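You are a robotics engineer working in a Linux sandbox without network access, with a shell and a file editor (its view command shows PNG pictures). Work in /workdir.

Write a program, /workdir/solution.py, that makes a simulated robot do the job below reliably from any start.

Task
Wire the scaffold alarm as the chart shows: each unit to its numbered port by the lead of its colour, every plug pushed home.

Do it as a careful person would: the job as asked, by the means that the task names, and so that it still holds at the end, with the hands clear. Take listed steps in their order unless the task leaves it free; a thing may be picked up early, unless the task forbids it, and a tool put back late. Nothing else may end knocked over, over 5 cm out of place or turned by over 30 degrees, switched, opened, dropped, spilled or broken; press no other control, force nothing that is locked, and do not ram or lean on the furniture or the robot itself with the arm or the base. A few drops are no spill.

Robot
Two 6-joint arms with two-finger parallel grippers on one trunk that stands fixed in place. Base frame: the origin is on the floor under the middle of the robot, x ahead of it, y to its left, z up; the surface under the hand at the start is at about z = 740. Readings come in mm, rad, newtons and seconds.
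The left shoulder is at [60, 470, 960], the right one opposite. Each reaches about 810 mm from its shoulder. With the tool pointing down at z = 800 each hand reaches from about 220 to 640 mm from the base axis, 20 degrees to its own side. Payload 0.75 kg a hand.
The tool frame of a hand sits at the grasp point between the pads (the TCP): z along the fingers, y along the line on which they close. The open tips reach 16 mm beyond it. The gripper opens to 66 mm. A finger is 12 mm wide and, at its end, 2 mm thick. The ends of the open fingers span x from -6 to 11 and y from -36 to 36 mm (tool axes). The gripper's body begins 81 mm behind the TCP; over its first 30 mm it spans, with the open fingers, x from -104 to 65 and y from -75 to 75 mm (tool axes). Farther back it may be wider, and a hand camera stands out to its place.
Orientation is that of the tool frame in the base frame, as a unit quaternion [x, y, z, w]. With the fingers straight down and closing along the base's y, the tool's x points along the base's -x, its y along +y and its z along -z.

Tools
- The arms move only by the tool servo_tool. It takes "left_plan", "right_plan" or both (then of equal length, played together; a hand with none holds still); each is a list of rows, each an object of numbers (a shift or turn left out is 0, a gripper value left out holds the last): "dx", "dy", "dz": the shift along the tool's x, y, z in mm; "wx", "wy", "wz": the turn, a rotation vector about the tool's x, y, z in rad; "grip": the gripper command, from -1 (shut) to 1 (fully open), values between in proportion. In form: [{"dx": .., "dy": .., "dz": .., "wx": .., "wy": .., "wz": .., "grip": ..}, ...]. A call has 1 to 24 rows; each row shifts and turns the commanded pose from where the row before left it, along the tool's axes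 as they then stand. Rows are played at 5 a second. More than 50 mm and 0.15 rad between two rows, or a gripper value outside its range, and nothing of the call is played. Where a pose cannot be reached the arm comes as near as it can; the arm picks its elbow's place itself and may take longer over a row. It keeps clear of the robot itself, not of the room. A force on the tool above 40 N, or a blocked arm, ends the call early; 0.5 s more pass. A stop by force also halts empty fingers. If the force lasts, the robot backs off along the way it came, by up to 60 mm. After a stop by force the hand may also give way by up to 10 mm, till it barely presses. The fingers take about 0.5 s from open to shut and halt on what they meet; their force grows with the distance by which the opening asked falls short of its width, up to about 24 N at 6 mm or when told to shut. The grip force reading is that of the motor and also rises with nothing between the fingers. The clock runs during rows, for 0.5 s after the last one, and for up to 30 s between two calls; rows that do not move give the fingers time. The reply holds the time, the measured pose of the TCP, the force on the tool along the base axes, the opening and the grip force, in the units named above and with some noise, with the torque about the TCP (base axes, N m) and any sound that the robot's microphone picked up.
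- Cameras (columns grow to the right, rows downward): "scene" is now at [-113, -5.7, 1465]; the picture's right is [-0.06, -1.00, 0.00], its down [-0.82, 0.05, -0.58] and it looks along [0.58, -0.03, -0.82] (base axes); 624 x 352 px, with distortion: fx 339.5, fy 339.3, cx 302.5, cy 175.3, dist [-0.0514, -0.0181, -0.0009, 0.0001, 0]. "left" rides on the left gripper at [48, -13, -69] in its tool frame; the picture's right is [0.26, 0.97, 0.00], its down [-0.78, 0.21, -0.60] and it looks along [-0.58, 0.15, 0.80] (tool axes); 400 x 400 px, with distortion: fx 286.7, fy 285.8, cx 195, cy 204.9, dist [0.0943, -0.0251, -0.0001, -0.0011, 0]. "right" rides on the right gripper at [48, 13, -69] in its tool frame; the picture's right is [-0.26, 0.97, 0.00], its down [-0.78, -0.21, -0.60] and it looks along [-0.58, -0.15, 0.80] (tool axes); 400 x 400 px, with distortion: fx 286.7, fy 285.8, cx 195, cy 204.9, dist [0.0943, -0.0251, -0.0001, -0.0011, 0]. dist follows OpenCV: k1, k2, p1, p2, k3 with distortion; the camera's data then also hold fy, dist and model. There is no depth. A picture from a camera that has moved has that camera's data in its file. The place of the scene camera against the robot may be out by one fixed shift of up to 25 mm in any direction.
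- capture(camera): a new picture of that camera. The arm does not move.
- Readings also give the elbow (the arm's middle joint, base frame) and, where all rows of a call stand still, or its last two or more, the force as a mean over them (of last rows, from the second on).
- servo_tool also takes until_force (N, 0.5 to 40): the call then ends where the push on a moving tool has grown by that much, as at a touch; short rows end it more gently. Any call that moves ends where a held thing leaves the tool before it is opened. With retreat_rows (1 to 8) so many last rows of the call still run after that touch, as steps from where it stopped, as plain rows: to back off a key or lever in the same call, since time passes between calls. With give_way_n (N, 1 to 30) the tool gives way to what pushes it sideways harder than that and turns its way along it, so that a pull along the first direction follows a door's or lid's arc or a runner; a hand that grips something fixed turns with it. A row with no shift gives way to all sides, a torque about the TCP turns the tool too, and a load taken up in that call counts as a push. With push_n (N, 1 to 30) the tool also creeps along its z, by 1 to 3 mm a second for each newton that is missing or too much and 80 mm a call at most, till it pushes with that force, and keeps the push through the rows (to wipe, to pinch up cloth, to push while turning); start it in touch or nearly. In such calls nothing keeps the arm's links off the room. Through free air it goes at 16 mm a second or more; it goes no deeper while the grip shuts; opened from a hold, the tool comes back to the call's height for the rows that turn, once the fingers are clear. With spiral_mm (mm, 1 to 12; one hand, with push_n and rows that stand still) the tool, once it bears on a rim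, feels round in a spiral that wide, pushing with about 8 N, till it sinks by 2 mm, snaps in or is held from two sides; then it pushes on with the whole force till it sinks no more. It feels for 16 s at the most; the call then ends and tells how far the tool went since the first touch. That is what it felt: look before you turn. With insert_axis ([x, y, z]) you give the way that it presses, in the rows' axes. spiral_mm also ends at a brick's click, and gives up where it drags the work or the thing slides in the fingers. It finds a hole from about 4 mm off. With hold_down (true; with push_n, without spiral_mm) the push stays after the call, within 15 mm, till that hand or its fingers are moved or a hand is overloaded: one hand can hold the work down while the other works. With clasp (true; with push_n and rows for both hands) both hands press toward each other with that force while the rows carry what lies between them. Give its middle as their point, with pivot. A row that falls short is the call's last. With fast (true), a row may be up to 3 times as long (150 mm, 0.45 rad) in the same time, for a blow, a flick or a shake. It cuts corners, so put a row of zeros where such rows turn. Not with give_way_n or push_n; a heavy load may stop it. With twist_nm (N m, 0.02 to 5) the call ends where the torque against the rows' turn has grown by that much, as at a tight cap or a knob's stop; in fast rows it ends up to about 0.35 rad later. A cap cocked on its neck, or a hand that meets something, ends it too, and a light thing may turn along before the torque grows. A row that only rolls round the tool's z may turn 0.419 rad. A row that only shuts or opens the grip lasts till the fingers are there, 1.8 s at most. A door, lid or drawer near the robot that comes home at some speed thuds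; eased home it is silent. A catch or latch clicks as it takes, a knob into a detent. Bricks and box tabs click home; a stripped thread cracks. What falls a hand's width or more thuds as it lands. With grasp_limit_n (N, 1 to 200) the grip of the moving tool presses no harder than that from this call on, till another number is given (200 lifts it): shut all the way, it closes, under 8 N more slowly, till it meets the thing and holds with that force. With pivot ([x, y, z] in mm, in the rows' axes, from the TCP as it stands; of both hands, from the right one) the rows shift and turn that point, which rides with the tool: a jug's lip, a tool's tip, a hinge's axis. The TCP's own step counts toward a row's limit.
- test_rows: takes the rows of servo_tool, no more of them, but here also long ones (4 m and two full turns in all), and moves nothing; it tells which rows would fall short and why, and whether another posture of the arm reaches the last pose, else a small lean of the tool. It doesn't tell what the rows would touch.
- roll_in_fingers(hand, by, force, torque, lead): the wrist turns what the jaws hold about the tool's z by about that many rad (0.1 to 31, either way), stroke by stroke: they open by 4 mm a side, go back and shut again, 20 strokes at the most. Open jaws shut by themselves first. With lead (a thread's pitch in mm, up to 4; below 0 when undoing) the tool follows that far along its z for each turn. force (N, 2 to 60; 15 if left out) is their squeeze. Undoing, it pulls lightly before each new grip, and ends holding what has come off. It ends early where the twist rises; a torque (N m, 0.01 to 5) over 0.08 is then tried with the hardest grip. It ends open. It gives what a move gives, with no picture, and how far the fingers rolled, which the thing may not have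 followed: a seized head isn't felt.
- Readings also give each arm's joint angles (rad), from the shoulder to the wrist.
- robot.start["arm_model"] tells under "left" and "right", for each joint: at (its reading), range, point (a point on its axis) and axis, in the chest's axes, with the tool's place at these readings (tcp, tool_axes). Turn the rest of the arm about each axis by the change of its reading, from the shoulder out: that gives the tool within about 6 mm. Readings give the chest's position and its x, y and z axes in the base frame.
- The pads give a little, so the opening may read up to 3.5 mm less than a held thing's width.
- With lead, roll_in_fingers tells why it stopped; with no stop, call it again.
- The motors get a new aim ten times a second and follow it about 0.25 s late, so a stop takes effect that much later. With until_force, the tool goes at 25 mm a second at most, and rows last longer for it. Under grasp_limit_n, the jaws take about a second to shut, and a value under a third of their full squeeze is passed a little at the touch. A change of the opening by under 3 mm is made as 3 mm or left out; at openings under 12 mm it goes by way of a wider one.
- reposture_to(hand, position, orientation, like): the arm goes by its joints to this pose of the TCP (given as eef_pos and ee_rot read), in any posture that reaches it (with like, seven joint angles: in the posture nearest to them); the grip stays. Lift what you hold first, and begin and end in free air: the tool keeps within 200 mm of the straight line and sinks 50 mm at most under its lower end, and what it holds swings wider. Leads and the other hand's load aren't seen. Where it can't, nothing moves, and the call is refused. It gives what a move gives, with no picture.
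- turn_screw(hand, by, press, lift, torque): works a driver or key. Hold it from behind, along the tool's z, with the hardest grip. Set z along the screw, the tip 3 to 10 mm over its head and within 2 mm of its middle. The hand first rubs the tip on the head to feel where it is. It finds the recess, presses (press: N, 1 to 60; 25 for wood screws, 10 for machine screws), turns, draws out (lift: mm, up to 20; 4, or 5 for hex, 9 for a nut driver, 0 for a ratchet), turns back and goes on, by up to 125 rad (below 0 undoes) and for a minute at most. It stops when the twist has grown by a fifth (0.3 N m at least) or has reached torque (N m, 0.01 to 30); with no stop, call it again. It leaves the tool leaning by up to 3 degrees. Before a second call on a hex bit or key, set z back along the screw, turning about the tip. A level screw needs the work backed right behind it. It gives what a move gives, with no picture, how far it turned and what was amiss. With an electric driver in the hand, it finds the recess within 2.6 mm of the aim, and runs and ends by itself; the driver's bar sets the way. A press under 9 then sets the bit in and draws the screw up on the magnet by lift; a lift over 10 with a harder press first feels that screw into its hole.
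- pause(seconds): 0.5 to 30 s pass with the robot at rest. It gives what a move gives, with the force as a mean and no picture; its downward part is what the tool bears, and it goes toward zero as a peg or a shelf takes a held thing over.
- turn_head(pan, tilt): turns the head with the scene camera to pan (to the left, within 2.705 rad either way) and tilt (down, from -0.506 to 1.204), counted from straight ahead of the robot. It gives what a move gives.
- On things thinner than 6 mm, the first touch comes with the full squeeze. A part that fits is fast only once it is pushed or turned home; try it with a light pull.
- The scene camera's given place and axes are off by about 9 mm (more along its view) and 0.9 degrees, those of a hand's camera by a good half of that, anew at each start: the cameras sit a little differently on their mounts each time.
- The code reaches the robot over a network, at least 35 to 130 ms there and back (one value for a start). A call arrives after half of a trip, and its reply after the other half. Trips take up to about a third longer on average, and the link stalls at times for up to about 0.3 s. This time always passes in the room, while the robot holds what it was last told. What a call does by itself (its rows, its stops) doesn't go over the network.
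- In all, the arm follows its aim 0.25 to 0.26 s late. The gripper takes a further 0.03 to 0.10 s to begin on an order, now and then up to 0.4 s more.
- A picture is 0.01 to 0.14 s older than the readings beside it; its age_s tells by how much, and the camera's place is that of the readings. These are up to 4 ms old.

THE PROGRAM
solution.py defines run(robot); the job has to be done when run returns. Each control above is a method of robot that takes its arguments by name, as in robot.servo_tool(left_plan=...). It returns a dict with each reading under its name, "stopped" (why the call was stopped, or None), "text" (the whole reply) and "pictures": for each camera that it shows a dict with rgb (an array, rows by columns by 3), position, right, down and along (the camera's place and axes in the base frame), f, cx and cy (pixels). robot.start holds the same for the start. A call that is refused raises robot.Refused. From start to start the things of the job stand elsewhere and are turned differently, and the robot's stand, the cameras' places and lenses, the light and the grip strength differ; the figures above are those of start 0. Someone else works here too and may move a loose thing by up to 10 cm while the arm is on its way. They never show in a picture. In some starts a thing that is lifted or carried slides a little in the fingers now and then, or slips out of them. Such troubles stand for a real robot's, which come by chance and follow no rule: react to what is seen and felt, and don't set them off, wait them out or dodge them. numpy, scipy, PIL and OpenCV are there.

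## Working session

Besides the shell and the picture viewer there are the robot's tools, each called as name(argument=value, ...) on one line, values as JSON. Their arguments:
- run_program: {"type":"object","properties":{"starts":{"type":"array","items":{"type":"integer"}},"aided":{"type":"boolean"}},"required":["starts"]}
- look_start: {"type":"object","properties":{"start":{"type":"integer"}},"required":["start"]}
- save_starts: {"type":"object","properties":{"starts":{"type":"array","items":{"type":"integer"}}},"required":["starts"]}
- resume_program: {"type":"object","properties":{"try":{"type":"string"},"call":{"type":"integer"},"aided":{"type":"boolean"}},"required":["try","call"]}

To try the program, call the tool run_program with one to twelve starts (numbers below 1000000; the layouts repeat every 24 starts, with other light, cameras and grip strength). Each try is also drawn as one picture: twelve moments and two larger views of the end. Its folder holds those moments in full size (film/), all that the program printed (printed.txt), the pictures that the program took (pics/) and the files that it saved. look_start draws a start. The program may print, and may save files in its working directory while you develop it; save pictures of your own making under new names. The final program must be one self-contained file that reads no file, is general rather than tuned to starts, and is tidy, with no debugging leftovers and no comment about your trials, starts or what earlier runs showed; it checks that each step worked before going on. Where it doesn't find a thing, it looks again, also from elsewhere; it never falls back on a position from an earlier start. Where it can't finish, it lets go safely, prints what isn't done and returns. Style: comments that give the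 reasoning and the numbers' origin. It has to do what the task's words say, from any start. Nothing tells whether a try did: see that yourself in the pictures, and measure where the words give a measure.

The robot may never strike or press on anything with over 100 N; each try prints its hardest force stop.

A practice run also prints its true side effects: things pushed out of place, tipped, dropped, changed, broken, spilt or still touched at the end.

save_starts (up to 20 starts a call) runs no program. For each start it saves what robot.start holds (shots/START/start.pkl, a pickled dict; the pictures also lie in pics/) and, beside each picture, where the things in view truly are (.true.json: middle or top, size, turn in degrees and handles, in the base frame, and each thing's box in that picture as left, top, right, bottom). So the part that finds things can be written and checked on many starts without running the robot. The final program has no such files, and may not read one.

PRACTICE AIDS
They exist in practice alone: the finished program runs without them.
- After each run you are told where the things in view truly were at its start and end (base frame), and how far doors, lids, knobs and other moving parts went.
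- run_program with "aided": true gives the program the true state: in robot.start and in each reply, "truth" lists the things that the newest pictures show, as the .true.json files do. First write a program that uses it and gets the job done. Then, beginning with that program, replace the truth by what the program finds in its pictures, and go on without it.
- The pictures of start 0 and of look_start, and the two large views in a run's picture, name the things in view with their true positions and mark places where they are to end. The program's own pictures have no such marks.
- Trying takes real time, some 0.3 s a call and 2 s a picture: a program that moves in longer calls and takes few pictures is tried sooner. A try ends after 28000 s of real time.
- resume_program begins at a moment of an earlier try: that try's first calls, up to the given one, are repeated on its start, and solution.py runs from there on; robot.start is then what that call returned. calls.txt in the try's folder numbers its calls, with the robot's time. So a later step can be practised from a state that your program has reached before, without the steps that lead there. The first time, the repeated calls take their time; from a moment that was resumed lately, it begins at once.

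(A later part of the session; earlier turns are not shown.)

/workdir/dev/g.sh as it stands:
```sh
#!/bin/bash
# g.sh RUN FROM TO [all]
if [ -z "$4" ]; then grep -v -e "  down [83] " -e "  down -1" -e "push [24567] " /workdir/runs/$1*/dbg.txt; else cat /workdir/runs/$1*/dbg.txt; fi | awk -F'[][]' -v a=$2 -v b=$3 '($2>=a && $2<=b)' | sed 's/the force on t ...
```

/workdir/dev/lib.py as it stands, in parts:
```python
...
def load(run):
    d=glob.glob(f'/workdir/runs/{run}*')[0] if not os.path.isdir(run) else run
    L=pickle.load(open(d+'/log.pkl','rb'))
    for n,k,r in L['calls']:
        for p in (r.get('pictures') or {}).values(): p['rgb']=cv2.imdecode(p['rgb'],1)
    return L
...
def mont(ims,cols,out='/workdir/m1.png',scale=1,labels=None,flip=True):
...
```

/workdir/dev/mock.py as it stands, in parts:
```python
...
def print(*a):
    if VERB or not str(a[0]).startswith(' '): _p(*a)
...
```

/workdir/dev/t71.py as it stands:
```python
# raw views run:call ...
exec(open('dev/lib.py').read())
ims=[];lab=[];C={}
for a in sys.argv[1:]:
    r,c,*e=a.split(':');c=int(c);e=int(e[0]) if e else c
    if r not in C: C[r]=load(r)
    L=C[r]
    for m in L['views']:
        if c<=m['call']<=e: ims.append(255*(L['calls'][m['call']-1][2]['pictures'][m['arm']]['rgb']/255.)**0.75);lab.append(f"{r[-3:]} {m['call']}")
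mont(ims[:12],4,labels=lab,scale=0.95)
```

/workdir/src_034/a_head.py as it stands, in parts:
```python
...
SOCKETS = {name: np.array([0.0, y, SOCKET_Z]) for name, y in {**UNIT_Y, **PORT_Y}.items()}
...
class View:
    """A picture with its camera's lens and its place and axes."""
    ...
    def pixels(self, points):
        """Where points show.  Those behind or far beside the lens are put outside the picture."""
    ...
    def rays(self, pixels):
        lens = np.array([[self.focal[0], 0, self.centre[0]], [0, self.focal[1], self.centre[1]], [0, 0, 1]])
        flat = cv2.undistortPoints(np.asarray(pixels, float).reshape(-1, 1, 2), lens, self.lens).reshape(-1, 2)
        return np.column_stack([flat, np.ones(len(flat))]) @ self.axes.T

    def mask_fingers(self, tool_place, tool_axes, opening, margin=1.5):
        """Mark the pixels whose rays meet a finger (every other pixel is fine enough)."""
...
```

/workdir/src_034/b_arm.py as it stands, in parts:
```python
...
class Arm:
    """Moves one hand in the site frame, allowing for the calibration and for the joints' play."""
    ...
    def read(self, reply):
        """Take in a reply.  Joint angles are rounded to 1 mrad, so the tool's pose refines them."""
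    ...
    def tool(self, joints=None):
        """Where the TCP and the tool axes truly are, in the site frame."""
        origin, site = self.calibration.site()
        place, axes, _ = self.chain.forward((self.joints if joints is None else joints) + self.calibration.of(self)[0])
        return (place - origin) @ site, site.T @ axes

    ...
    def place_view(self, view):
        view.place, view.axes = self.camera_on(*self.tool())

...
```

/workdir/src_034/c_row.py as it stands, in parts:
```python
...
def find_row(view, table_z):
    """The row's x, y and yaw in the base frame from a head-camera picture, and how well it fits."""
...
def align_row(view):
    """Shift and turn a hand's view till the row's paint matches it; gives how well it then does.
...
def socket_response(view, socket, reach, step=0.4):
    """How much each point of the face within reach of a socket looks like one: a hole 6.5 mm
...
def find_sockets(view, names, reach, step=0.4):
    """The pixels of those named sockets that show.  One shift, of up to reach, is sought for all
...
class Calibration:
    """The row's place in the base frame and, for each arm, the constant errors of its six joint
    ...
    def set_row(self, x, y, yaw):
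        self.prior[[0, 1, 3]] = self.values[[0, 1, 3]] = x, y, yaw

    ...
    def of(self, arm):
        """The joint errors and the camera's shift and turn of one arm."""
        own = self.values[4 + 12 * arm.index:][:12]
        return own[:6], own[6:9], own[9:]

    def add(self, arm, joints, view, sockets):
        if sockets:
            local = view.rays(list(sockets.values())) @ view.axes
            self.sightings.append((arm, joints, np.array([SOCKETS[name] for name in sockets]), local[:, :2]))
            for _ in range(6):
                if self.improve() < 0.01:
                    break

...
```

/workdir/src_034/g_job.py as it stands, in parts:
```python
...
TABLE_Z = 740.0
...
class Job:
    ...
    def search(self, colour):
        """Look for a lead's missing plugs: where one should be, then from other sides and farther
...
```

```bash
cd /workdir && head -5 runs/034_start1219/dbg.txt | cut -c1-420; python dev/t27.py 034_start1219 | cut -c1-190 | head -48
```

```text
[4] row [586.43  62.42   0.  ] 0.829964
[18] calibrated left 19 0.08 [559.12  59.49 739.33   0.01] [  0.26   3.8   -4.41 -50.3   -9.86  27.41  -1.98  -1.58  -0.9   -1.23 -10.02  -0.25]
[41] calibrated right 5 0.11 [550.48  49.09 739.66  -0.01] [ 6.84 13.83 -1.51 -7.02 18.04 80.14 -5.6   3.13  4.32 -1.16 -4.74  0.83]
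[55] calibrated right 13 0.15 [545.14  43.55 737.11  -0.02] [-50.58  29.83 -40.47  41.3   89.13  -6.27   7.36   6.02  -7.17 -32.66 -10.46  -0.33]
[63] swept {'red': [([-105.0, 10.0], -89, 0.89), ([-119.0, 412.0], 94, 0.73)], 'orange': [([-49.0, 477.0], 94, 0.86), ([-47.0, 114.0], -87, 0.82)], 'white': [([-214.0, 388.0], 90, 0.74), ([-205.0, 22.0], -92, 0.66)], 'green': [([-127.0, -509.0], -84, 0.98), ([-157.0, -154.0], 97, 0.9)], 'blue': [([-49.0, 399.0], 93, 1.02), ([-68.0, -2.0], -93, 0.93)], 'yellow': [([-171.0, -12.0], 82, 0.9), ([-227.0, -362.0], -99, 0.7
runs/034_start1219
  63 pur port 7  r (-40,-135,6) 86 c2.9 s-14 t20 r-16 | w0.0 >> [73] the fingers didn't close on the purple plug
  77 pur port 7  r (-35,-128,6) 89 c3.8 s-27 t20 r-16 | L0 w0.0 >> [87] the fingers didn't close on the purple plug
  95 pur port 7  r (-35,-131,8) 90 c3.9 s-27 t20 r-16 | L0 w0.0 >> [105] the fingers didn't close on the purple plug
 >> [151] The purple plug stays where it is: its cord can't be t
 159 pur port 7  r (-25,-97,6) 87 c1.9 s0 t20 r-16 | >> [162] the purple plug is no longer where it was
 164 pur port 7  r (-36,-129,7) 90 c4.4 s0 t0 r-8 STAGE | >> [166] the purple plug is no longer where it was
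 166 ora port 2  l (-47,114,7) -87 c0.6 s0 t24 r8 | L-6 w11.8 held(-0,-0,0) g(-4,4) home@22
 197 ora BEACON  l (-51,380,6) 72 c1.3 s0 t28 r-16 | L-36 w12.0 held(3,3,5) g(-10,9) home@22
 232 blu port 5  l (-59,33,6) -86 c0.9 s0 t20 r8 | w12.0 held(1,0,0) g(-3,4) home@18
 258 red port 1  l (-99,48,7) -87 c0.2 s0 t24 r0 | L-6 w12.0 held(0,-0,0) g(-4,6) home@22
 287 blu KEYPAD  l (-115,258,6) 71 c0.2 s0 t24 r0 | w11.8 held(-2,-1,-2) g(-2,2) home@18
 311 red BATTERY l (-119,398,6) 90 c0.5 s0 t24 r0 | w11.8 held(-0,-0,0) g(-2,3) home@18
 347 gre port 4  l (-118,-125,7) 96 c4.0 s-180 t36 r0 STAGE | >> [352] the green plug doesn't show clearly
 363 gre port 4  l (-118,-124,9) 96 c4.0 s-180 t36 r0 STAGE | >> [368] the green plug doesn't show clearly
 380 gre port 4  r (-147,-126,6) 98 c3.6 s0 t12 r0 STAGE | >> [385] the green plug doesn't show clearly
 >> [409] The green plug stays where it is: the fingers didn't g
 421 gre port 4  r (-144,-125,6) 97 c3.8 s-180 t12 r8 STAGE | >> [425] the green plug doesn't show clearly
 425 gre port 4  r (-114,-126,7) 96 c3.9 s-180 t12 r8 STAGE | L-18 >> [433] the fingers didn't get down beside the green plug
 437 yel GATE    r (-172,-344,6) -97 c0.4 s0 t28 r0 | >> [445] the fingers didn't get down beside the yellow plug
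 447 yel port 6  r (-169,-16,8) 82 c0.7 s0 t24 r0 | L-12 w0.0 >> [465] the fingers didn't close on the yellow plug
 469 yel GATE    r (-177,-344,7) -98 c0.5 s0 t24 r0 | L-9 >> [478] the fingers didn't get down beside the yellow plug
 480 yel port 6  r (-168,-11,7) 84 c0.8 s0 t24 r8 | L-6 w0.0 >> [492] the fingers didn't close on the yellow plug
 496 yel GATE    r (-189,-346,6) -103 c0.5 s0 t28 r0 | L-27 w0.0 >> [514] the fingers didn't close on the yellow plug
 >> [560] The yellow plug stays where it is: its cord can't be t
 567 whi port 3  l (-205,25,6) -88 c0.4 s0 t24 r-8 | w12.0 held(-2,1,2) g(-1,2) miss@7 held(-0,0,1) g(-1,2) home@18
 602 whi SIREN   l (-207,316,6) 96 c0.4 s0 t24 r0 | w11.8 held(-1,0,0) g(-3,3) home@22
 634 pur port 7  r (-50,-157,7) 83 c3.4 s0 t20 r-16 | >> [637] the purple plug is no longer where it was
 >> [679] The purple plug stays where it is: its cord can't be t
 679 yel port 6  r (-164,16,7) 79 c1.0 s0 t24 r0 | L-27 w0.0 >> [696] the fingers didn't close on the yellow plug
 757 pur CAMERA  r (2,-461,7) -91 c2.8 s-180 t28 r0 STAGE | >> [760] the purple plug doesn't show clearly
 771 gre port 4  r (-115,-124,8) 94 c3.8 s0 t20 r0 STAGE | >> [775] the green plug doesn't show clearly
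 >> [816] The green plug stays where it is: its cord can't be ta
 821 gre MOTION  r (-76,-492,7) -85 c0.2 s0 t24 r0 | >> [829] the fingers didn't get down beside the green plug
 833 yel GATE    r (-165,-219,7) -107 c0.8 s0 t16 r0 | L-12 >> [841] the fingers didn't get down beside the yellow plug
 843 pur port 7  r (-22,-131,8) 81 c6.3 s0 t12 r-24 STAGE | >> [847] the purple plug is no longer where it was
 856 gre port 4  r (-102,-120,15) 92 c3.8 s0 t33 r0 STAGE | >> [859] the green plug doesn't show clearly
 868 gre port 4  r (-101,-124,7) 92 c3.6 s0 t20 r0 STAGE | >> [871] the green plug doesn't show clearly
 871 yel GATE    r (-168,-220,7) -108 c0.9 s14 t28 r0 | >> [881] the fingers didn't get down beside the yellow plug
 901 pur CAMERA  r (-37,-478,7) -88 c0.7 s0 t20 r8 | >> [904] the purple plug doesn't show clearly
 913 pur CAMERA  r (-38,-478,6) -89 c0.7 s0 t16 r0 | >> [916] the purple plug doesn't show clearly
 >> [962] The purple plug stays where it is: its cord can't be t
 965 bla port 8  r (-117,-92,6) 84 c0.3 s0 t20 r0 | w0.0 >> [975] the fingers didn't close on the black plug
 982 bla LAMP    r (-116,-433,7) -95 c0.4 s0 t20 r0 | >> [990] the fingers didn't get down beside the black plug
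 992 bla port 8  r (-114,-101,6) 83 c0.5 s0 t20 r8 | L-9 w0.0 >> [1011] the fingers didn't close on the black plug
1015 bla LAMP    r (-117,-425,14) -97 c0.5 s0 t32 r0 | L-6 w0.0 >> [1025] the fingers didn't close on the black plug
1036 bla port 8  r (-63,-92,6) -102 c3.7 s166 t20 r0 STAGE | >> [1038] the black plug doesn't show clearly
1072 gre MOTION  r (-69,-507,6) -90 c0.2 s0 t24 r0 | >> [1075] the green plug is no longer where it was
```

```bash
cd /workdir && cat src/c_row.py; python dev/t30.py 034_start1219 27 56 0.8 4; cat dev/lib.py
```

```text
# ---------------------------------------------------------------------------------------------
# The row of units, and calibration on its sockets

def row_paint(pitch):
    """Points spread over the row's front and the table before it, with the colour of each."""
    patches = [(0, y - UNIT_HALF, y + UNIT_HALF, BOARD_TOP, UNIT_BOX_TOP, UNIT_PAINT[name])
               for name, y in UNIT_Y.items()]
    patches += [(0, -HUB_HALF, HUB_HALF, BOARD_TOP, HUB_TOP, (210, 205, 195)),
                (-4, -BOARD_HALF, BOARD_HALF, 0, BOARD_TOP, (150, 115, 70)),
                (15, UNIT_Y["BEACON"] - 16, UNIT_Y["BEACON"] + 16, 74, 106, (230, 120, 15))]
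    points, colours = [], []
    for x, y0, y1, z0, z1, colour in patches:
        spread = [np.linspace(a, b, 2 * max(1, round((b - a) / pitch)) + 1)[1::2] for a, b in ((y0, y1), (z0, z1))]
        points.append(grid([x], *spread))
        colours.append(np.tile(colour, (len(points[-1]), 1)))
    points.append(grid([-14, -28], np.arange(-BOARD_HALF, BOARD_HALF, 2 * pitch), [0]))
    colours.append(np.full((len(points[-1]), 3), 150))
    return np.vstack(points), np.vstack(colours)


def paint_match(view, pitch, blur):
    """A function that rates placings of row_paint's points by correlating their colours with the
    picture's.  Logarithms with each channel's mean taken off ignore exposure and colour cast."""
    points, colours = row_paint(pitch)
    wanted = np.log(colours + 20.0).astype(np.float32)
    image = np.log(cv2.GaussianBlur(view.rgb, (0, 0), blur) + 20)

    def match(placed):
        pixels = view.pixels(placed)
        weight = sample(view.clear, pixels)[..., None]
        count = weight.sum(1, keepdims=True) + 1e-3
        seen = sample(image, pixels)
        seen = (seen - (seen * weight).sum(1, keepdims=True) / count) * weight
        model = (wanted - (wanted * weight).sum(1, keepdims=True) / count) * weight
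        agreement = (seen * model).sum((1, 2)) / np.sqrt((seen ** 2).sum((1, 2)) * (model ** 2).sum((1, 2)) + 1e-3)
        # A handful of points can match anything.
        return agreement * (count / (count + 0.05 * len(points))).ravel()

    return points, match


def find_row(view, table_z):
    """The row's x, y and yaw in the base frame from a head-camera picture, and how well it fits."""
    def rate(points, match):
        def score(tries):
            origins = np.column_stack([tries[:, :2], np.full(len(tries), table_z)])
            return match(points @ frame(tries[:, 2]).transpose(0, 2, 1) + origins[:, None])
        return score

    # Anywhere within the arms' reach, and facing the robot.
    tries = grid(np.arange(340, 780, 16), np.arange(-272, 273, 16), np.arange(-0.36, 0.37, 0.06))
    coarse = rate(*paint_match(view, 22, 2.5))
    values = np.concatenate([coarse(part) for part in np.array_split(tries, 12)])
    return climb(rate(*paint_match(view, 9, 1.0)), tries[values.argmax()], [10, 10, 0.03])


def align_row(view):
    """Shift and turn a hand's view till the row's paint matches it; gives how well it then does.
    The spreads allow for the errors of the head camera (35 mm) and of the wrist (6 degrees)."""
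    def moves(tries):
        return Rotation.from_rotvec(tries[:, 3:]).as_matrix(), view.place + tries[:, :3]

    best = np.zeros(6)
    doubt = np.array([25, 25, 15, 0.06, 0.06, 0.06])
    for pitch, blur, spread, count in ((13, 6.0, doubt, 1500), (6, 2.0, doubt / 5, 300)):
        points, match = paint_match(view, pitch, blur)

        def score(tries):
            turns, places = moves(tries)
            return match((points - places[:, None]) @ turns + view.place) - 0.004 * ((tries / doubt) ** 2).sum(1)

        best, quality = climb(score, best, spread, 8, count)
    turns, places = moves(best[None])
    view.place, view.axes = places[0], turns[0] @ view.axes
    return quality


def socket_response(view, socket, reach, step=0.4):
    """How much each point of the face within reach of a socket looks like one: a hole 6.5 mm
    wide that is darker than every quarter of the ring round it."""
    half, rim = int(reach / step), int(5.6 / step)
    offsets = np.arange(-half - rim, half + rim + 1) * step
    pixels = view.pixels((socket + grid([0], offsets, offsets)).reshape(len(offsets), -1, 3))
    grey = sample(view.rgb.mean(2), pixels)
    a, b = np.meshgrid(*[np.arange(-rim, rim + 1) * step] * 2)
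    radius = np.hypot(a, b)
    ring = (radius > 3.7) & (radius < 5.5)

    def mean(image, kernel):
        return cv2.filter2D(image, -1, np.float32(kernel / kernel.sum()))[rim:-rim, rim:-rim]

    hole = mean(grey, radius < 2.8)
    quarters = np.array([mean(grey, ring & (np.abs(across) <= along))
                         for along, across in ((a, b), (-a, b), (b, a), (-b, a))])
    around = (quarters.min(0) + quarters.mean(0)) / 2
    response = (around - hole) / (around + hole + 20)
    return np.where((quarters.min(0) > hole) & (mean(sample(view.clear, pixels), radius < 5.5) > 0.97), response, 0)


def find_sockets(view, names, reach, step=0.4):
    """The pixels of those named sockets that show.  One shift, of up to reach, is sought for all
    of them together, so that a digit or a letter can't pass for a hole."""
    responses = {}
    for name in names:
        way = SOCKETS[name] - view.place
        distance = np.linalg.norm(way)
        pixel = view.pixels(SOCKETS[name])
        # Farther off or more aslant, a hole is under 3 pixels wide.
        if way[0] / distance ** 2 > 1 / 550 and way[0] > 0.4 * distance and np.all((pixel > 0) & (pixel < view.size)):
            responses[name] = socket_response(view, SOCKETS[name], reach, step)
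    if not responses:
        return {}
    slack = np.ones((2 * int(2.5 / step) + 1,) * 2, np.uint8)
    total = sum(cv2.dilate(r, slack) + 0.3 * r for r in responses.values())
    near = np.zeros(total.shape, np.uint8)
    near[np.unravel_index(total.argmax(), total.shape)] = 1
    near = cv2.dilate(near, slack, iterations=2)
    found = {}
    for name, response in responses.items():
        i, j = np.unravel_index((response * near).argmax(), response.shape)
        patch = response[max(i - 1, 0):i + 2, max(j - 1, 0):j + 2]
        if patch.shape == (3, 3) and patch.min() > 0 and patch.max() == patch[1, 1] > 0.17:
            # The top of a parabola through the peak and its neighbours.
            fine = [(line[2] - line[0]) / (2 * (2 * line[1] - line[0] - line[2]) + 1e-9) for line in (patch[:, 1], patch[1])]
            shift = (np.array([i, j]) + fine - len(response) // 2) * step
            found[name] = view.pixels(SOCKETS[name] + np.r_[0, shift])
    return found


class Calibration:
    """The row's place in the base frame and, for each arm, the constant errors of its six joint
    readings and of its camera's mount: fitted together to all sightings of sockets so far."""

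    # The task's figures: the wrist is out by degrees, the big joints by millimetres at the hand,
    # a hand camera by 5 mm and half a degree.
    ARM_DOUBT = [0.015] * 3 + [0.05] * 3 + [5.0] * 3 + [0.006] * 3
    DOUBT = np.array([30.0, 30.0, 2.0, 0.03] + ARM_DOUBT + ARM_DOUBT)

    def __init__(self, table_z):
        self.prior = np.zeros(len(self.DOUBT))
        self.prior[2] = table_z
        self.values = self.prior.copy()
        self.sightings = []
        # How far the sightings lie from the fit, in pixels.
        self.miss = np.inf

    def set_row(self, x, y, yaw):
        self.prior[[0, 1, 3]] = self.values[[0, 1, 3]] = x, y, yaw

    def site(self):
        return self.values[:3], turn(Z * self.values[3])

    def of(self, arm):
        """The joint errors and the camera's shift and turn of one arm."""
        own = self.values[4 + 12 * arm.index:][:12]
        return own[:6], own[6:9], own[9:]

    def add(self, arm, joints, view, sockets):
        if sockets:
            local = view.rays(list(sockets.values())) @ view.axes
            self.sightings.append((arm, joints, np.array([SOCKETS[name] for name in sockets]), local[:, :2]))
            for _ in range(6):
                if self.improve() < 0.01:
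                    break

    def improve(self):
        """One Gauss-Newton step; a sighting is good to about 0.4 pixels, 0.0014 rad."""
        normal = np.diag(self.DOUBT ** -2.0)
        slope = normal @ (self.values - self.prior)
        origin, site = self.site()
        misses = []
        for arm, joints, points, seen in self.sightings:
            place, axes, jacobian = arm.chain.forward(joints + self.of(arm)[0])
            eye, view = arm.camera_on(place, axes)
            levers = points @ site.T
            world = levers + origin
            local = (world - eye) @ view
            # How each point moves against the camera, in base axes, with each unknown.
            motion = np.zeros((len(points), len(self.values), 3))
            first = 4 + 12 * arm.index
            motion[:, :3] = np.eye(3)
            motion[:, 3] = np.cross(Z, levers)
            motion[:, first:first + 6] = -jacobian[:3].T - np.cross(jacobian[3:].T, (world - place)[:, None])
            motion[:, first + 6:first + 9] = -axes.T
            motion[:, first + 9:first + 12] = -np.cross(axes.T, (world - eye)[:, None])
            motion = motion @ view
            flat = local[:, :2] / local[:, 2:]
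            rates = (motion[..., :2] - motion[..., 2:] * flat[:, None]) / local[:, 2, None, None] / 0.0014
            miss = (flat - seen) / 0.0014
            # Outliers count less, judged against their own picture: a new one may be far off as a whole.
            size = np.linalg.norm(miss, axis=1)
            weight = 1 / np.maximum(1, size / 1.5) / np.maximum(1, size / (3 * np.median(size) + 3))
            normal += np.einsum("n,nai,nbi->ab", weight, rates, rates)
            slope += np.einsum("n,nai,ni->a", weight, rates, miss)
            misses.append(size)
        step = np.linalg.solve(normal, slope)
        self.values -= step
        self.miss = 0.4 * np.median(np.concatenate(misses))
        return np.abs(step / self.DOUBT).max()

import glob,pickle,numpy as np,time,sys,os
np.set_printoptions(precision=2,suppress=True,linewidth=170)
exec(''.join(open(f).read() for f in sorted(glob.glob('/workdir/src/*.py'))))
def load(run):
    d=glob.glob(f'/workdir/runs/{run}*')[0] if not os.path.isdir(run) else run
    L=pickle.load(open(d+'/log.pkl','rb'))
    for n,k,r in L['calls']:
        for p in (r.get('pictures') or {}).values(): p['rgb']=cv2.imdecode(p['rgb'],1)
    return L
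def views(L):
    out=[]
    for m in L['views']:
        v=View(L['calls'][m['call']-1][2]['pictures'][m['arm']],m['place'],m['axes']);v.mask_fingers(*m['tool'],m['opening']);v.meta=m;out.append(v)
    return out
def mont(ims,cols,out='/workdir/m1.png',scale=1,labels=None,flip=True):
    R=[]
    for i,im in enumerate(ims):
        im=np.clip(im,0,255).astype(np.uint8)
        if im.ndim==2: im=np.dstack([im]*3)
        im=im[...,::-1].copy()
        if flip: im=im[::-1,::-1].copy()
        if scale!=1: im=cv2.resize(im,None,fx=scale,fy=scale,interpolation=cv2.INTER_CUBIC if scale>1 else cv2.INTER_AREA)
        if labels is not None: cv2.putText(im,str(labels[i]),(2,12),0,0.45,(0,255,255),1)
        R.append(im)
    H=max(i.shape[0] for i in R);W=max(i.shape[1] for i in R)
    M=np.zeros(((len(R)+cols-1)//cols*H,cols*W,3),np.uint8)
    for k,i in enumerate(R): M[k//cols*H:k//cols*H+i.shape[0],k%cols*W:k%cols*W+i.shape[1]]=i
    cv2.imwrite(out,M)
def draw(im,view,place,axes,col=(255,0,255),s=1):
    C=grid([-1,1],[-1,1],[-1,1])*BODY_HALF
    P=(view.pixels(np.vstack([C,[[13,0,0],[22,0,0],[-13,0,0],[-23,0,0]]])@axes.T+place)+0.5)*s-0.5
    for i,j in [(i,j) for i in range(8) for j in range(i) if bin(i^j).count('1')==1]+[(8,9)]:
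        cv2.line(im,tuple((P[i]*16).astype(int).tolist()),tuple((P[j]*16).astype(int).tolist()),col,1,cv2.LINE_AA,4)
def unpack(o):
    v=View.__new__(View);v.rgb=cv2.imdecode(o['rgb'],1).astype(np.float32);v.clear=cv2.imdecode(o['clear'],0).astype(np.float32)/255
    v.focal,v.centre,v.lens,v.place,v.axes=o['focal'],o['centre'],o['lens'],o['place'],o['axes'];v.size=np.array(v.rgb.shape[1::-1]);return v
def crop(v,plugs,half=110,gamma=0.7,s=2):
    im=cv2.resize(np.clip(v.rgb,0,255).astype(np.uint8),None,fx=s,fy=s,interpolation=cv2.INTER_CUBIC);im=(255*(im/255.)**gamma).astype(np.uint8)
    for p,c in zip(plugs,[(0,255,255),(255,0,255),(255,255,0)]): draw(im,v,p.place,p.axes,c,s)
    u=np.clip(v.pixels(plugs[0].place[None])[0].astype(int),0,399)*s+half
    im=cv2.copyMakeBorder(im,half,half,half,half,0);return im[u[1]-half:u[1]+half,u[0]-half:u[0]+half]
```

View /workdir/m1.png

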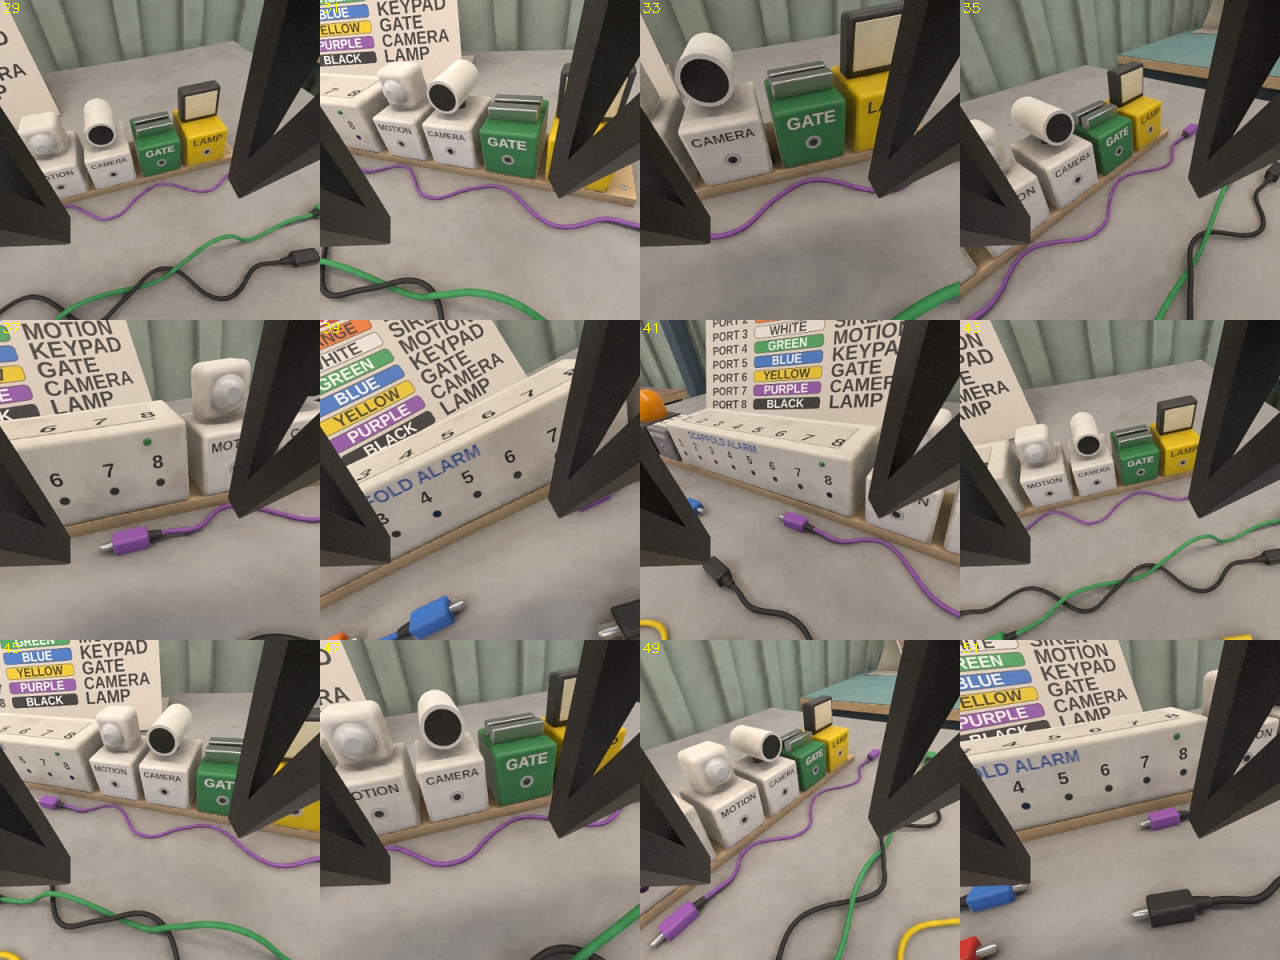

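```bash
cd /workdir && cat > dev/t75.py <<'EOF'
# replay calibration: t75.py RUN  (overlay of predicted (cyan) and found (magenta) sockets)
exec(open('dev/lib.py').read())
L=load(sys.argv[1])
class R: start=L['start']
cal=Calibration(TABLE_Z);arms=[Arm(R,i,cal) for i in (0,1)]
sc=[r for n,k,r in L['calls'] if n=='capture' and k.get('camera')=='scene'][-1]
row,q=find_row(View(sc['pictures']['scene']),TABLE_Z);cal.set_row(*row);print(row)
ims=[];lab=[];cnt={}
for m in L['views']:
    if m['call']>int(sys.argv[2]): break
    if m['opening']<60 or abs(m['tool'][0][2]-179)<6 and m['call']>18 and m['call']<28: continue
    arm=arms[m['arm']=='right']
    last=[r for n,k,r in L['calls'][:m['call']] if n=='servo_tool'][-1];arm.read(last)
    v=View(L['calls'][m['call']-1][2]['pictures'][m['arm']]);arm.place_view(v);v.mask_fingers(*arm.tool(),arm.opening)
    im=v.rgb.astype(np.uint8).copy()
    for s in SOCKETS.values(): cv2.circle(im,tuple(v.pixels(s).astype(int).tolist()),3,(0,255,255),1)
    q=align_row(v) if cnt.get(arm.name,0)<2 else 0
    for s in SOCKETS.values(): cv2.circle(im,tuple(v.pixels(s).astype(int).tolist()),2,(255,255,0),1)
    S=find_sockets(v,SOCKETS,12)
    for p in S.values(): cv2.circle(im,tuple(p.astype(int).tolist()),6,(255,0,255),1)
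    cal.add(arm,arm.joints,v,S);cnt[arm.name]=cnt.get(arm.name,0)+len(S)
    print(m['call'],arm.name,round(float(q),2),list(S),round(cal.miss,2),cal.values[:4],(np.concatenate(cal.of(arm))*([1e3]*6+[1]*3+[1e3]*3)).round())
    if arm.name==sys.argv[3]: ims.append(im);lab.append(m['call'])
mont(ims,4,labels=lab)
EOF
python dev/t75.py 034_start1219 41 right; grep -h calibrated runs/034*/dbg.txt runs/028*/dbg.txt runs/026*/dbg.txt | awk '{print $4}' | sort -n | uniq -c | tr '\n' ';'
```

```text
[586.43  62.42   0.  ]
6 left 0.68 ['BATTERY', 'SIREN', 'BEACON'] 0.08 [557.21  55.71 739.92   0.01] [ -2.  -3.  -4. -40. -19.   3.  -1.   0.  -0.  -1.  -0.  -0.]
8 left 0.0 ['SIREN', 'BEACON', 'KEYPAD'] 0.15 [556.44  58.7  739.79   0.01] [ -1.  -1.  -3. -51.  -8.  23.  -2.  -2.  -1.   2.  -5.  -0.]
10 left 0.0 ['SIREN', 'BEACON'] 0.11 [561.97  58.69 739.84   0.02] [  1.   2.  -8. -51. -10.  28.  -3.  -1.   1.  -0.  -7.  -0.]
12 left 0.0 ['SIREN', 'BEACON'] 0.08 [561.37  58.99 739.78   0.02] [  1.   4.  -8. -51. -10.  27.  -3.  -1.  -0.  -1.  -8.  -0.]
14 left 0.0 ['port 1', 'port 2'] 0.08 [560.03  59.58 739.72   0.02] [  1.   4.  -6. -51.  -9.  27.  -2.  -1.  -1.  -0.  -9.  -0.]
16 left 0.0 ['port 3', 'port 4', 'port 5'] 0.1 [559.85  59.25 739.83   0.01] [  0.   5.  -6. -50. -10.  25.  -3.  -1.  -1.  -1.  -9.  -0.]
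18 left 0.0 ['port 1', 'port 2', 'port 3', 'port 4'] 0.08 [559.12  59.49 739.33   0.01] [  0.   4.  -4. -50. -10.  27.  -2.  -2.  -1.  -1. -10.  -0.]
29 right 0.73 ['CAMERA', 'GATE', 'LAMP'] 0.09 [555.96  55.66 739.66   0.01] [-11.  10.   5.   6. -26.  20.  -2.  -2.   4.  -1.   0.   0.]
31 right 0.0 ['CAMERA', 'GATE'] 0.11 [550.46  49.07 739.66  -0.01] [ 7. 14. -2. -7. 18. 80. -6.  3.  4. -1. -5.  1.]
33 right 0.0 [] 0.11 [550.46  49.07 739.66  -0.01] [ 7. 14. -2. -7. 18. 80. -6.  3.  4. -1. -5.  1.]
35 right 0.0 [] 0.11 [550.46  49.07 739.66  -0.01] [ 7. 14. -2. -7. 18. 80. -6.  3.  4. -1. -5.  1.]
37 right 0.0 [] 0.11 [550.46  49.07 739.66  -0.01] [ 7. 14. -2. -7. 18. 80. -6.  3.  4. -1. -5.  1.]
39 right 0.0 [] 0.11 [550.46  49.07 739.66  -0.01] [ 7. 14. -2. -7. 18. 80. -6.  3.  4. -1. -5.  1.]
41 right 0.0 [] 0.11 [550.46  49.07 739.66  -0.01] [ 7. 14. -2. -7. 18. 80. -6.  3.  4. -1. -5.  1.]
      1 5;      1 13;      3 16;      3 17;      6 18;     24 19;     30 20;      5 21;
```

View /workdir/m1.png

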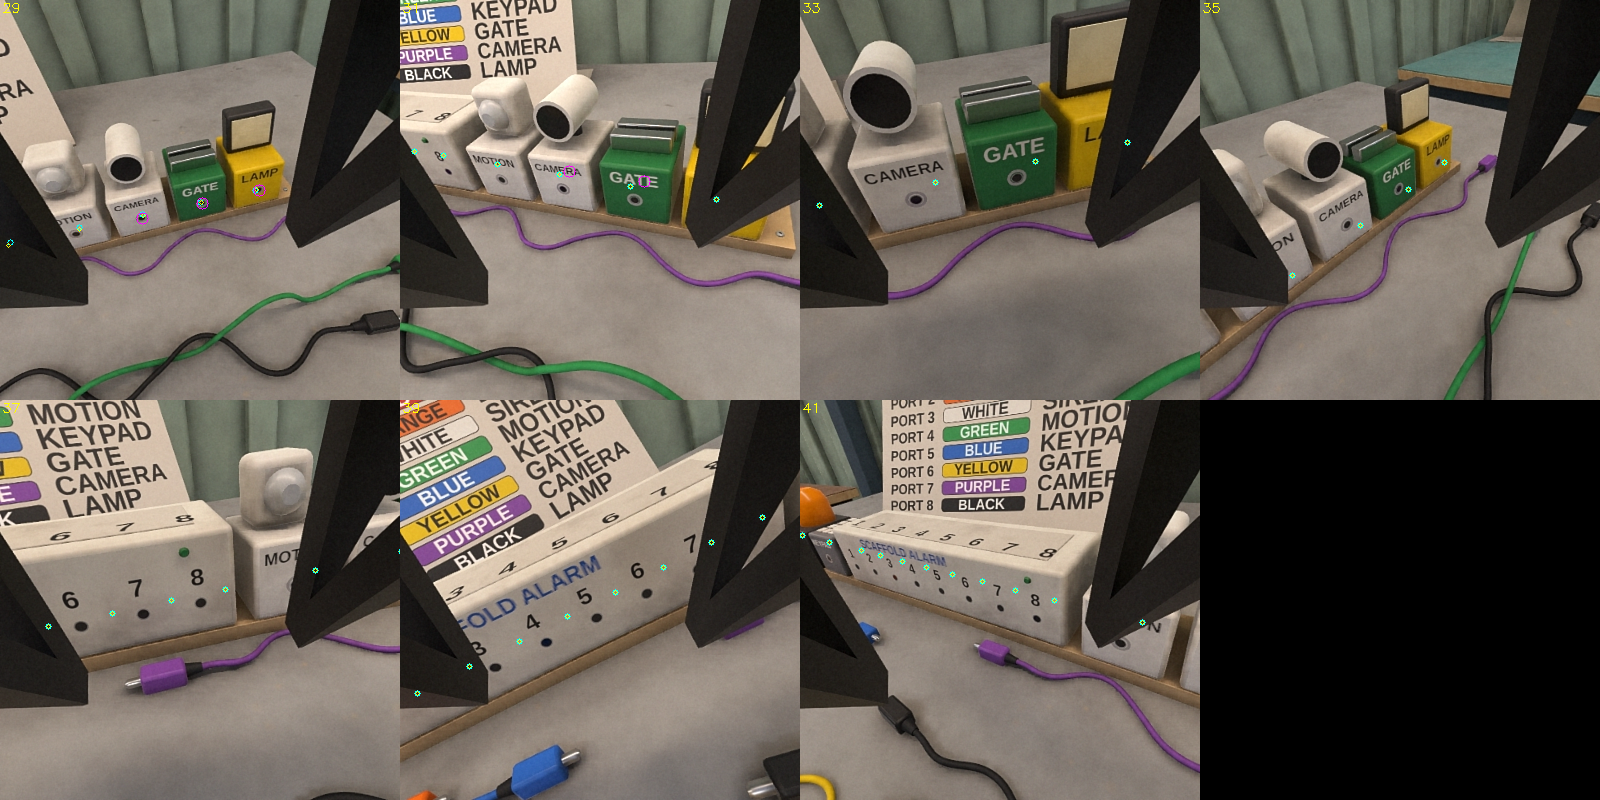

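```bash
cd /workdir && cat > dev/t76.py <<'EOF'
# cache calibration views of many runs
exec(open('dev/lib.py').read())
import re
out={}
for d in sorted(glob.glob('runs/02[1468]*')+glob.glob('runs/034*')):
    if not os.path.exists(d+'/log.pkl'): continue
    L=pickle.load(open(d+'/log.pkl','rb'))
    ends=[(int(m[1]),m[2]) for m in re.finditer(r'\[(\d+)\] calibrated (\w+)',open(d+'/dbg.txt').read())]
    row=np.array(re.search(r'row \[(.*?)\]',open(d+'/dbg.txt').read())[1].split(),float)
    st=dict(L['start']);st['pictures']={k:{**p,'rgb':np.zeros((2,2,3))} for k,p in st['pictures'].items()}
    groups=[];prev=0
    for end,name in ends:
        V=[]
        for m in L['views']:
            if prev<m['call']<=end and m['arm']==name:
                last={k:v for k,v in [r for n,k,r in L['calls'][:m['call']] if n=='servo_tool'][-1].items() if k!='pictures'}
                V.append((m['call'],last,L['calls'][m['call']-1][2]['pictures'][name]))
        groups.append((name,V));prev=end
    out[d[5:]]=(st,row,groups)
pickle.dump(out,open('/tmp/calviews.pkl','wb'));print(len(out))
EOF
python dev/t76.py; cat > dev/t77.py <<'EOF'
exec(open('dev/lib.py').read())
D=pickle.load(open('/tmp/calviews.pkl','rb'));ERR={};RESP=[];AL={}
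for run,(st,row,groups) in D.items():
    class R: start=st
    cal=Calibration(TABLE_Z);arms=[Arm(R,i,cal) for i in (0,1)];cal.set_row(*row)
    for g,(name,V) in enumerate(groups[:2]):
        arm=arms[name=='right'];cnt=0
        for i,(c,last,p) in enumerate(V):
            arm.read(last);v=View({**p,'rgb':cv2.imdecode(p['rgb'],1)});arm.place_view(v);v.mask_fingers(*arm.tool(),arm.opening)
            if cnt<2: align_row(v)
            S=find_sockets(v,SOCKETS,17)
            def err(v,S):
                r=v.rays(list(S.values()));P=v.place+r*(-v.place[0]/r[:,:1]);return np.abs(P-[SOCKETS[s] for s in S]).max()
            if S:
                ERR.setdefault(i,[]).append(err(v,S))
                for s in S: RESP.append((socket_response(v,SOCKETS[s],17).max(),s,i,run))
                if 0<i<4 and run[:3] in('034',):
                    w=copy(v);q=align_row(w);AL.setdefault(i,[]).append((err(w,S),q))
            cal.add(arm,arm.joints,v,S);cnt+=len(S)
        if cnt<17 or '1219' in run: print(run,name,cnt,round(cal.miss,2),cal.values[:4])
for i in ERR: print(i,np.sort(ERR[i])[[len(ERR[i])//2,-4,-3,-2,-1]].round(1))
for i in AL: print('aligned',i,np.sort(np.array(AL[i])[:,0])[[12,-3,-2,-1]].round(1),np.sort(np.array(AL[i])[:,1])[[0,1,12]])
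print([(round(float(r[0]),2),)+r[1:3] for r in sorted(RESP)[:25]],np.percentile([r[0] for r in RESP],[1,5,50]))
EOF
time python dev/t77.py
```

```text
56
024_start482 left 16 0.21 [448.93 -52.97 740.96  -0.01]
024_start485 right 16 0.15 [501.87 -43.52 741.5    0.01]
034_start1219 left 19 0.08 [559.08  59.39 739.35   0.01]
034_start1219 right 17 0.14 [548.77  47.47 738.14  -0.01]
0 [4.2 8.2 8.3 8.6 8.7]
1 [ 6.3 15.  15.1 15.6 16.5]
2 [ 1.8  8.6 10.  10.1 10.5]
3 [1.2 3.3 3.5 3.6 4.1]
4 [0.9 2.4 2.7 2.8 3.6]
5 [0.7 1.9 2.  2.1 3.2]
6 [0.8 1.8 1.8 2.4 2.8]
aligned 1 [3.9 4.6 4.7 5.2] [0.64 0.66 0.7 ]
aligned 2 [2.9 4.6 4.6 4.7] [0.61 0.62 0.67]
aligned 3 [3.  4.2 4.3 4.5] [0.65 0.68 0.75]
[(0.19, 'KEYPAD', 0), (0.19, 'GATE', 3), (0.2, 'GATE', 3), (0.2, 'GATE', 3), (0.21, 'GATE', 3), (0.21, 'GATE', 0), (0.21, 'GATE', 0), (0.21, 'LAMP', 0), (0.22, 'BATTERY', 0), (0.22, 'GATE', 0), (0.23, 'GATE', 0), (0.23, 'GATE', 3), (0.23, 'LAMP', 0), (0.23, 'SIREN', 3), (0.23, 'GATE', 3), (0.23, 'LAMP', 0), (0.23, 'CAMERA', 0), (0.23, 'BATTERY', 0), (0.23, 'BATTERY', 0), (0.24, 'BATTERY', 0), (0.24, 'SIREN', 3), (0.24, 'GATE', 3), (0.24, 'SIREN', 0), (0.24, 'GATE', 3), (0.24, 'SIREN', 3)] [0.24 0.3  0.46]
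real	4m38.156s
user	4m36.800s
sys	0m15.126s
```

```bash
cd /workdir && python - <<'EOF'
p='src/c_row.py'; s=open(p).read()
s=s.replace('''        # How far the sightings lie from the fit, in pixels.''','''        # How far the sightings of the worst picture lie from the fit, in pixels.''')
s=s.replace("self.miss = 0.4 * np.median(np.concatenate(misses))","self.miss = 0.4 * max(map(np.median, misses))")
open(p,'w').write(s)
EOF
cat > dev/t77.py <<'EOF'
exec(open('dev/lib.py').read())
D=pickle.load(open('/tmp/calviews.pkl','rb'));M=[]
def one(run,which,least):
    st,row,groups=D[run]
    class R: start=st
    cal=Calibration(TABLE_Z);arms=[Arm(R,i,cal) for i in (0,1)];cal.set_row(*row);out=[]
    for name,V in [groups[k] for k in which]:
        arm=arms[name=='right'];cnt=0
        for i,(c,last,p) in enumerate(V):
            arm.read(last);v=View({**p,'rgb':cv2.imdecode(p['rgb'],1)});arm.place_view(v);v.mask_fingers(*arm.tool(),arm.opening)
            if cnt<least and align_row(v)<0.45: continue
            S=find_sockets(v,SOCKETS,12)
            cal.add(arm,arm.joints,v,S);cnt+=len(S)
        out.append((cnt,round(cal.miss,2),round(np.abs((cal.values-cal.prior)/cal.DOUBT).max(),1)))
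    return out,cal.values[:4]
if sys.argv[1]=='0':
    print('old bad',one('034_start1219',(0,2),2));print('new, second poses',one('034_start1219',(0,2),7));print('new',one('034_start1219',(0,1),7))
for run in list(D)[int(sys.argv[1])::2]:
    o,v=one(run,(0,1),7);M+=o
    if abs((v[0]+25)%50-25)>5 or abs((v[1]+25)%50-25)>6: print(run,o,v)
M=np.array(M);print(np.sort(M[:,0])[:6],np.sort(M[:,1])[-6:],np.sort(M[:,2])[-6:])
EOF
(OMP_NUM_THREADS=1 python dev/t77.py 0 > /tmp/a0.txt & OMP_NUM_THREADS=1 python dev/t77.py 1 > /tmp/a1.txt; wait); cat /tmp/a0.txt /tmp/a1.txt
```

```text
old bad ([(19, np.float64(0.24), np.float64(1.7)), (13, np.float64(6.3), np.float64(5.4))], array([545.15,  43.55, 737.11,  -0.02]))
new, second poses ([(19, np.float64(0.23), np.float64(1.7)), (23, np.float64(0.35), np.float64(2.4))], array([549.94,  48.85, 737.47,  -0.01]))
new ([(19, np.float64(0.24), np.float64(1.7)), (19, np.float64(0.38), np.float64(2.6))], array([548.57,  47.25, 737.91,  -0.01]))
024_start485 [(17, np.float64(0.36), np.float64(1.8)), (20, np.float64(0.39), np.float64(1.9))] [506.97 -49.12 741.28   0.  ]
024_start492 [(19, np.float64(0.39), np.float64(1.1)), (17, np.float64(0.39), np.float64(2.0))] [506.86  -2.43 740.01  -0.  ]
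026_start740 [(20, np.float64(0.3), np.float64(1.1)), (19, np.float64(0.39), np.float64(1.9))] [544.72  50.87 740.05   0.  ]
034_start1222 [(19, np.float64(0.29), np.float64(1.3)), (19, np.float64(0.36), np.float64(2.0))] [444.74 101.75 737.17   0.01]
[17. 17. 18. 19. 19. 19.] [0.46 0.47 0.5  0.51 0.56 0.58] [2.2 2.3 3.2 3.3 3.3 3.5]
024_start489 [(19, np.float64(0.28), np.float64(1.4)), (19, np.float64(0.47), np.float64(1.6))] [507.51  -1.25 743.13  -0.01]
026_start737 [(20, np.float64(0.25), np.float64(1.6)), (19, np.float64(0.3), np.float64(2.0))] [504.57  58.35 739.43   0.01]
026_start741 [(20, np.float64(0.31), np.float64(1.7)), (17, np.float64(0.38), np.float64(2.9))] [549.34  58.16 740.82   0.02]
028_start965 [(20, np.float64(0.92), np.float64(1.4)), (21, np.float64(0.71), np.float64(2.0))] [508.84 -48.42 741.27   0.  ]
034_start1205 [(20, np.float64(0.42), np.float64(1.3)), (20, np.float64(0.47), np.float64(1.9))] [506.89 -48.71 741.12   0.  ]
[17. 18. 19. 19. 19. 19.] [0.56 0.61 0.71 0.72 0.91 0.92] [2.3 2.4 2.6 2.6 2.7 2.9]
```

```bash
cd /workdir && python dev/t27.py 034_start1208 | cut -c1-200 | head -50; dev/g.sh 034_start1208 76 100 | head -20; python dev/t71.py 034_start1208:80:126
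```

```text
runs/034_start1208
  49 pur CAMERA  r (-24,-351,6) -91 c2.0 s0 t16 r16 | w11.8 held(0,0,0) g(-4,4) home@22
  76 bla port 8  r (-104,-128,6) 100 c0.2 s0 t24 r0 | L-12 w12.4 >> [92] stopped in row 20 (right hand): the held thing left the
  99 bla port 8  r (-94,-93,7) 94 c0.2 s0 t24 r0 | L0 w11.8 held(-1,-0,1) g(3,8) home@22
 124 pur port 7  r (-20,-19,6) 44 c2.1 s0 t28 r-16 | >> [126] the purple plug can't be taken where it lies
 >> [178] The purple plug stays where it is: stopped in row 12 (
 180 bla LAMP    r (-65,-408,6) -70 c0.6 s0 t24 r8 | w11.8 held(0,0,0) g(-4,3) home@22
 208 gre port 4  r (-142,-123,7) 93 c1.0 s0 t28 r0 | w11.8 held(-1,-1,-1) g(-3,3) miss@7 held(-0,-0,0) g(-3,3) home@24 >> [246] the purple plug can't be taken where it lies
 286 pur port 7  r (-65,-187,6) 24 c1.0 s0 t20 r-8 | L-36 w12.4 held(-5,1,5) g(-4,1) >> [307] stopped in row 5 (right hand): the force on the tool p
 313 pur port 7  r (-51,-126,6) 50 c2.4 s-27 t20 r-8 | L-27 w11.8 >> [331] stopped in row 7 (right hand): the force on the tool p
 put -71. -132.   13. >> [337] Another view is needed: the right hand did not get whe
 345 pur port 7  r (-56,-113,12) 35 c1.3 s-14 t22 r-8 | >> [352] the fingers didn't get down beside the purple plug
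 354 gre MOTION  r (-145,-267,6) -89 c0.2 s0 t24 r0 | L18 w11.8 held(-2,-1,0) g(1,4) home@24
 390 pur port 7  r (-56,-112,11) 35 c1.2 s-14 t23 r0 | >> [392] the purple plug can't be taken where it lies
 >> [415] The purple plug stays where it is: stopped in row 19 (
 >> [416] Another view is needed: stopped in row 3 (right hand):
 427 pur port 7  r (-123,-166,10) 42 c1.1 s-14 t13 r0 | >> [429] the purple plug doesn't show clearly
 429 ora port 2  l (-54,108,6) -92 c0.6 s0 t24 r8 | w11.8 held(-1,0,6) g(-2,6) home@22!
 459 ora BEACON  l (-58,361,6) 65 c0.8 s0 t36 r-8 | w11.8 held(-2,0,1) g(-1,4) home@22
 484 red BATTERY l (-101,416,7) 89 c0.3 s0 t24 r0 | w11.8 held(-1,-1,-1) g(-1,3) home@22
 515 red port 1  l (-123,96,7) -85 c0.2 s0 t24 r0 | L-12 w12.4 held(4,2,6) g(-10,4) home@24
 548 blu port 5  l (-155,43,7) -88 c1.8 s0 t36 r0 | w11.8 held(2,-2,1) g(-4,5) home@24
 579 blu KEYPAD  l (-171,249,6) 90 c0.2 s0 t24 r0 | w11.8 held(1,0,1) g(-5,3) home@22
 606 yel port 6  r (-214,-106,7) 99 c0.6 s0 t24 r0 | w11.8 held(-1,-0,1) g(1,3) home@18
 633 pur port 7  r (-120,-165,6) 43 c1.5 s14 t24 r8 | L-6 w12.1 back held(-1,0,2) g(-3,0) home@18
 665 yel GATE    r (-185,-337,6) -91 c0.4 s0 t28 r0 | w11.8 held(-1,0,1) g(-2,3) home@22
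 692 whi SIREN   l (-228,386,7) 99 c0.4 s0 t24 r0 | w11.8 held(-0,-0,-1) g(-3,2) home@22
 724 whi port 3  l (-200,50,8) -96 c0.5 s0 t28 r0 | w11.8 held(1,-0,3) g(-3,4) home@22! >> [774] The plug in port 8 is not home.
 781 bla port 8  r (-90,-200,6) -27 c0.3 s0 t32 r0 | L-9 >> [789] the fingers didn't get down beside the black plug
 791 bla port 8  r (-86,-204,6) -20 c0.3 s0 t28 r0 | L-27 w7.8 >> [805] the fingers didn't close on the black plug
 >> [830] The black plug stays where it is: stopped in row 18 (r
 837 bla port 8  r (-159,-201,8) 97 c0.4 s0 t20 r0 | L0 w3.1 >> [849] the fingers didn't close on the black plug
 853 bla port 8  r (-85,-239,6) -42 c0.5 s0 t24 r-8 | L-9 w11.8 back held(-0,-1,-1) g(-5,3) home@18 >> [942] All sixteen plugs are home.

[76] PLUG black port 8 [-104. -128.    6.] 100 0.88 right cost 0.16 ytr [100.  24.   0.]
[79]    seen [-102.8 -128.6    6.3] 99 0.78 [-0. -0.  1.]
[80]    landing -12.0 21.0
[82]    above 17 [ 0.4  0.3 17.7]
[87]    slid in [-0.8 -0.6  4.6] [-9. -6.  3.]
[89]    down 2 [ 0.  -0.8  1.6] 0
[91]    width 12.4 F [-3. -4.  6.]
[92] Trying again: stopped in row 20 (right hand): the held thing left the tool; the commanded pose is now the measured one
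[96]    search black [ -66.6 -124.6    1.6] 0.62 [([-94.0, -93.0], 94, 0.74)]
[99]    search black [ -40.9 -426.    -1.6] 0.62 [([-54.0, -452.0], -79, 0.74), ([-94.0, -93.0], 94, 0.74)]
[99] PLUG black port 8 [-94. -93.   7.] 94 0.74 right cost 0.24 ytr [94. 24.  0.]
```

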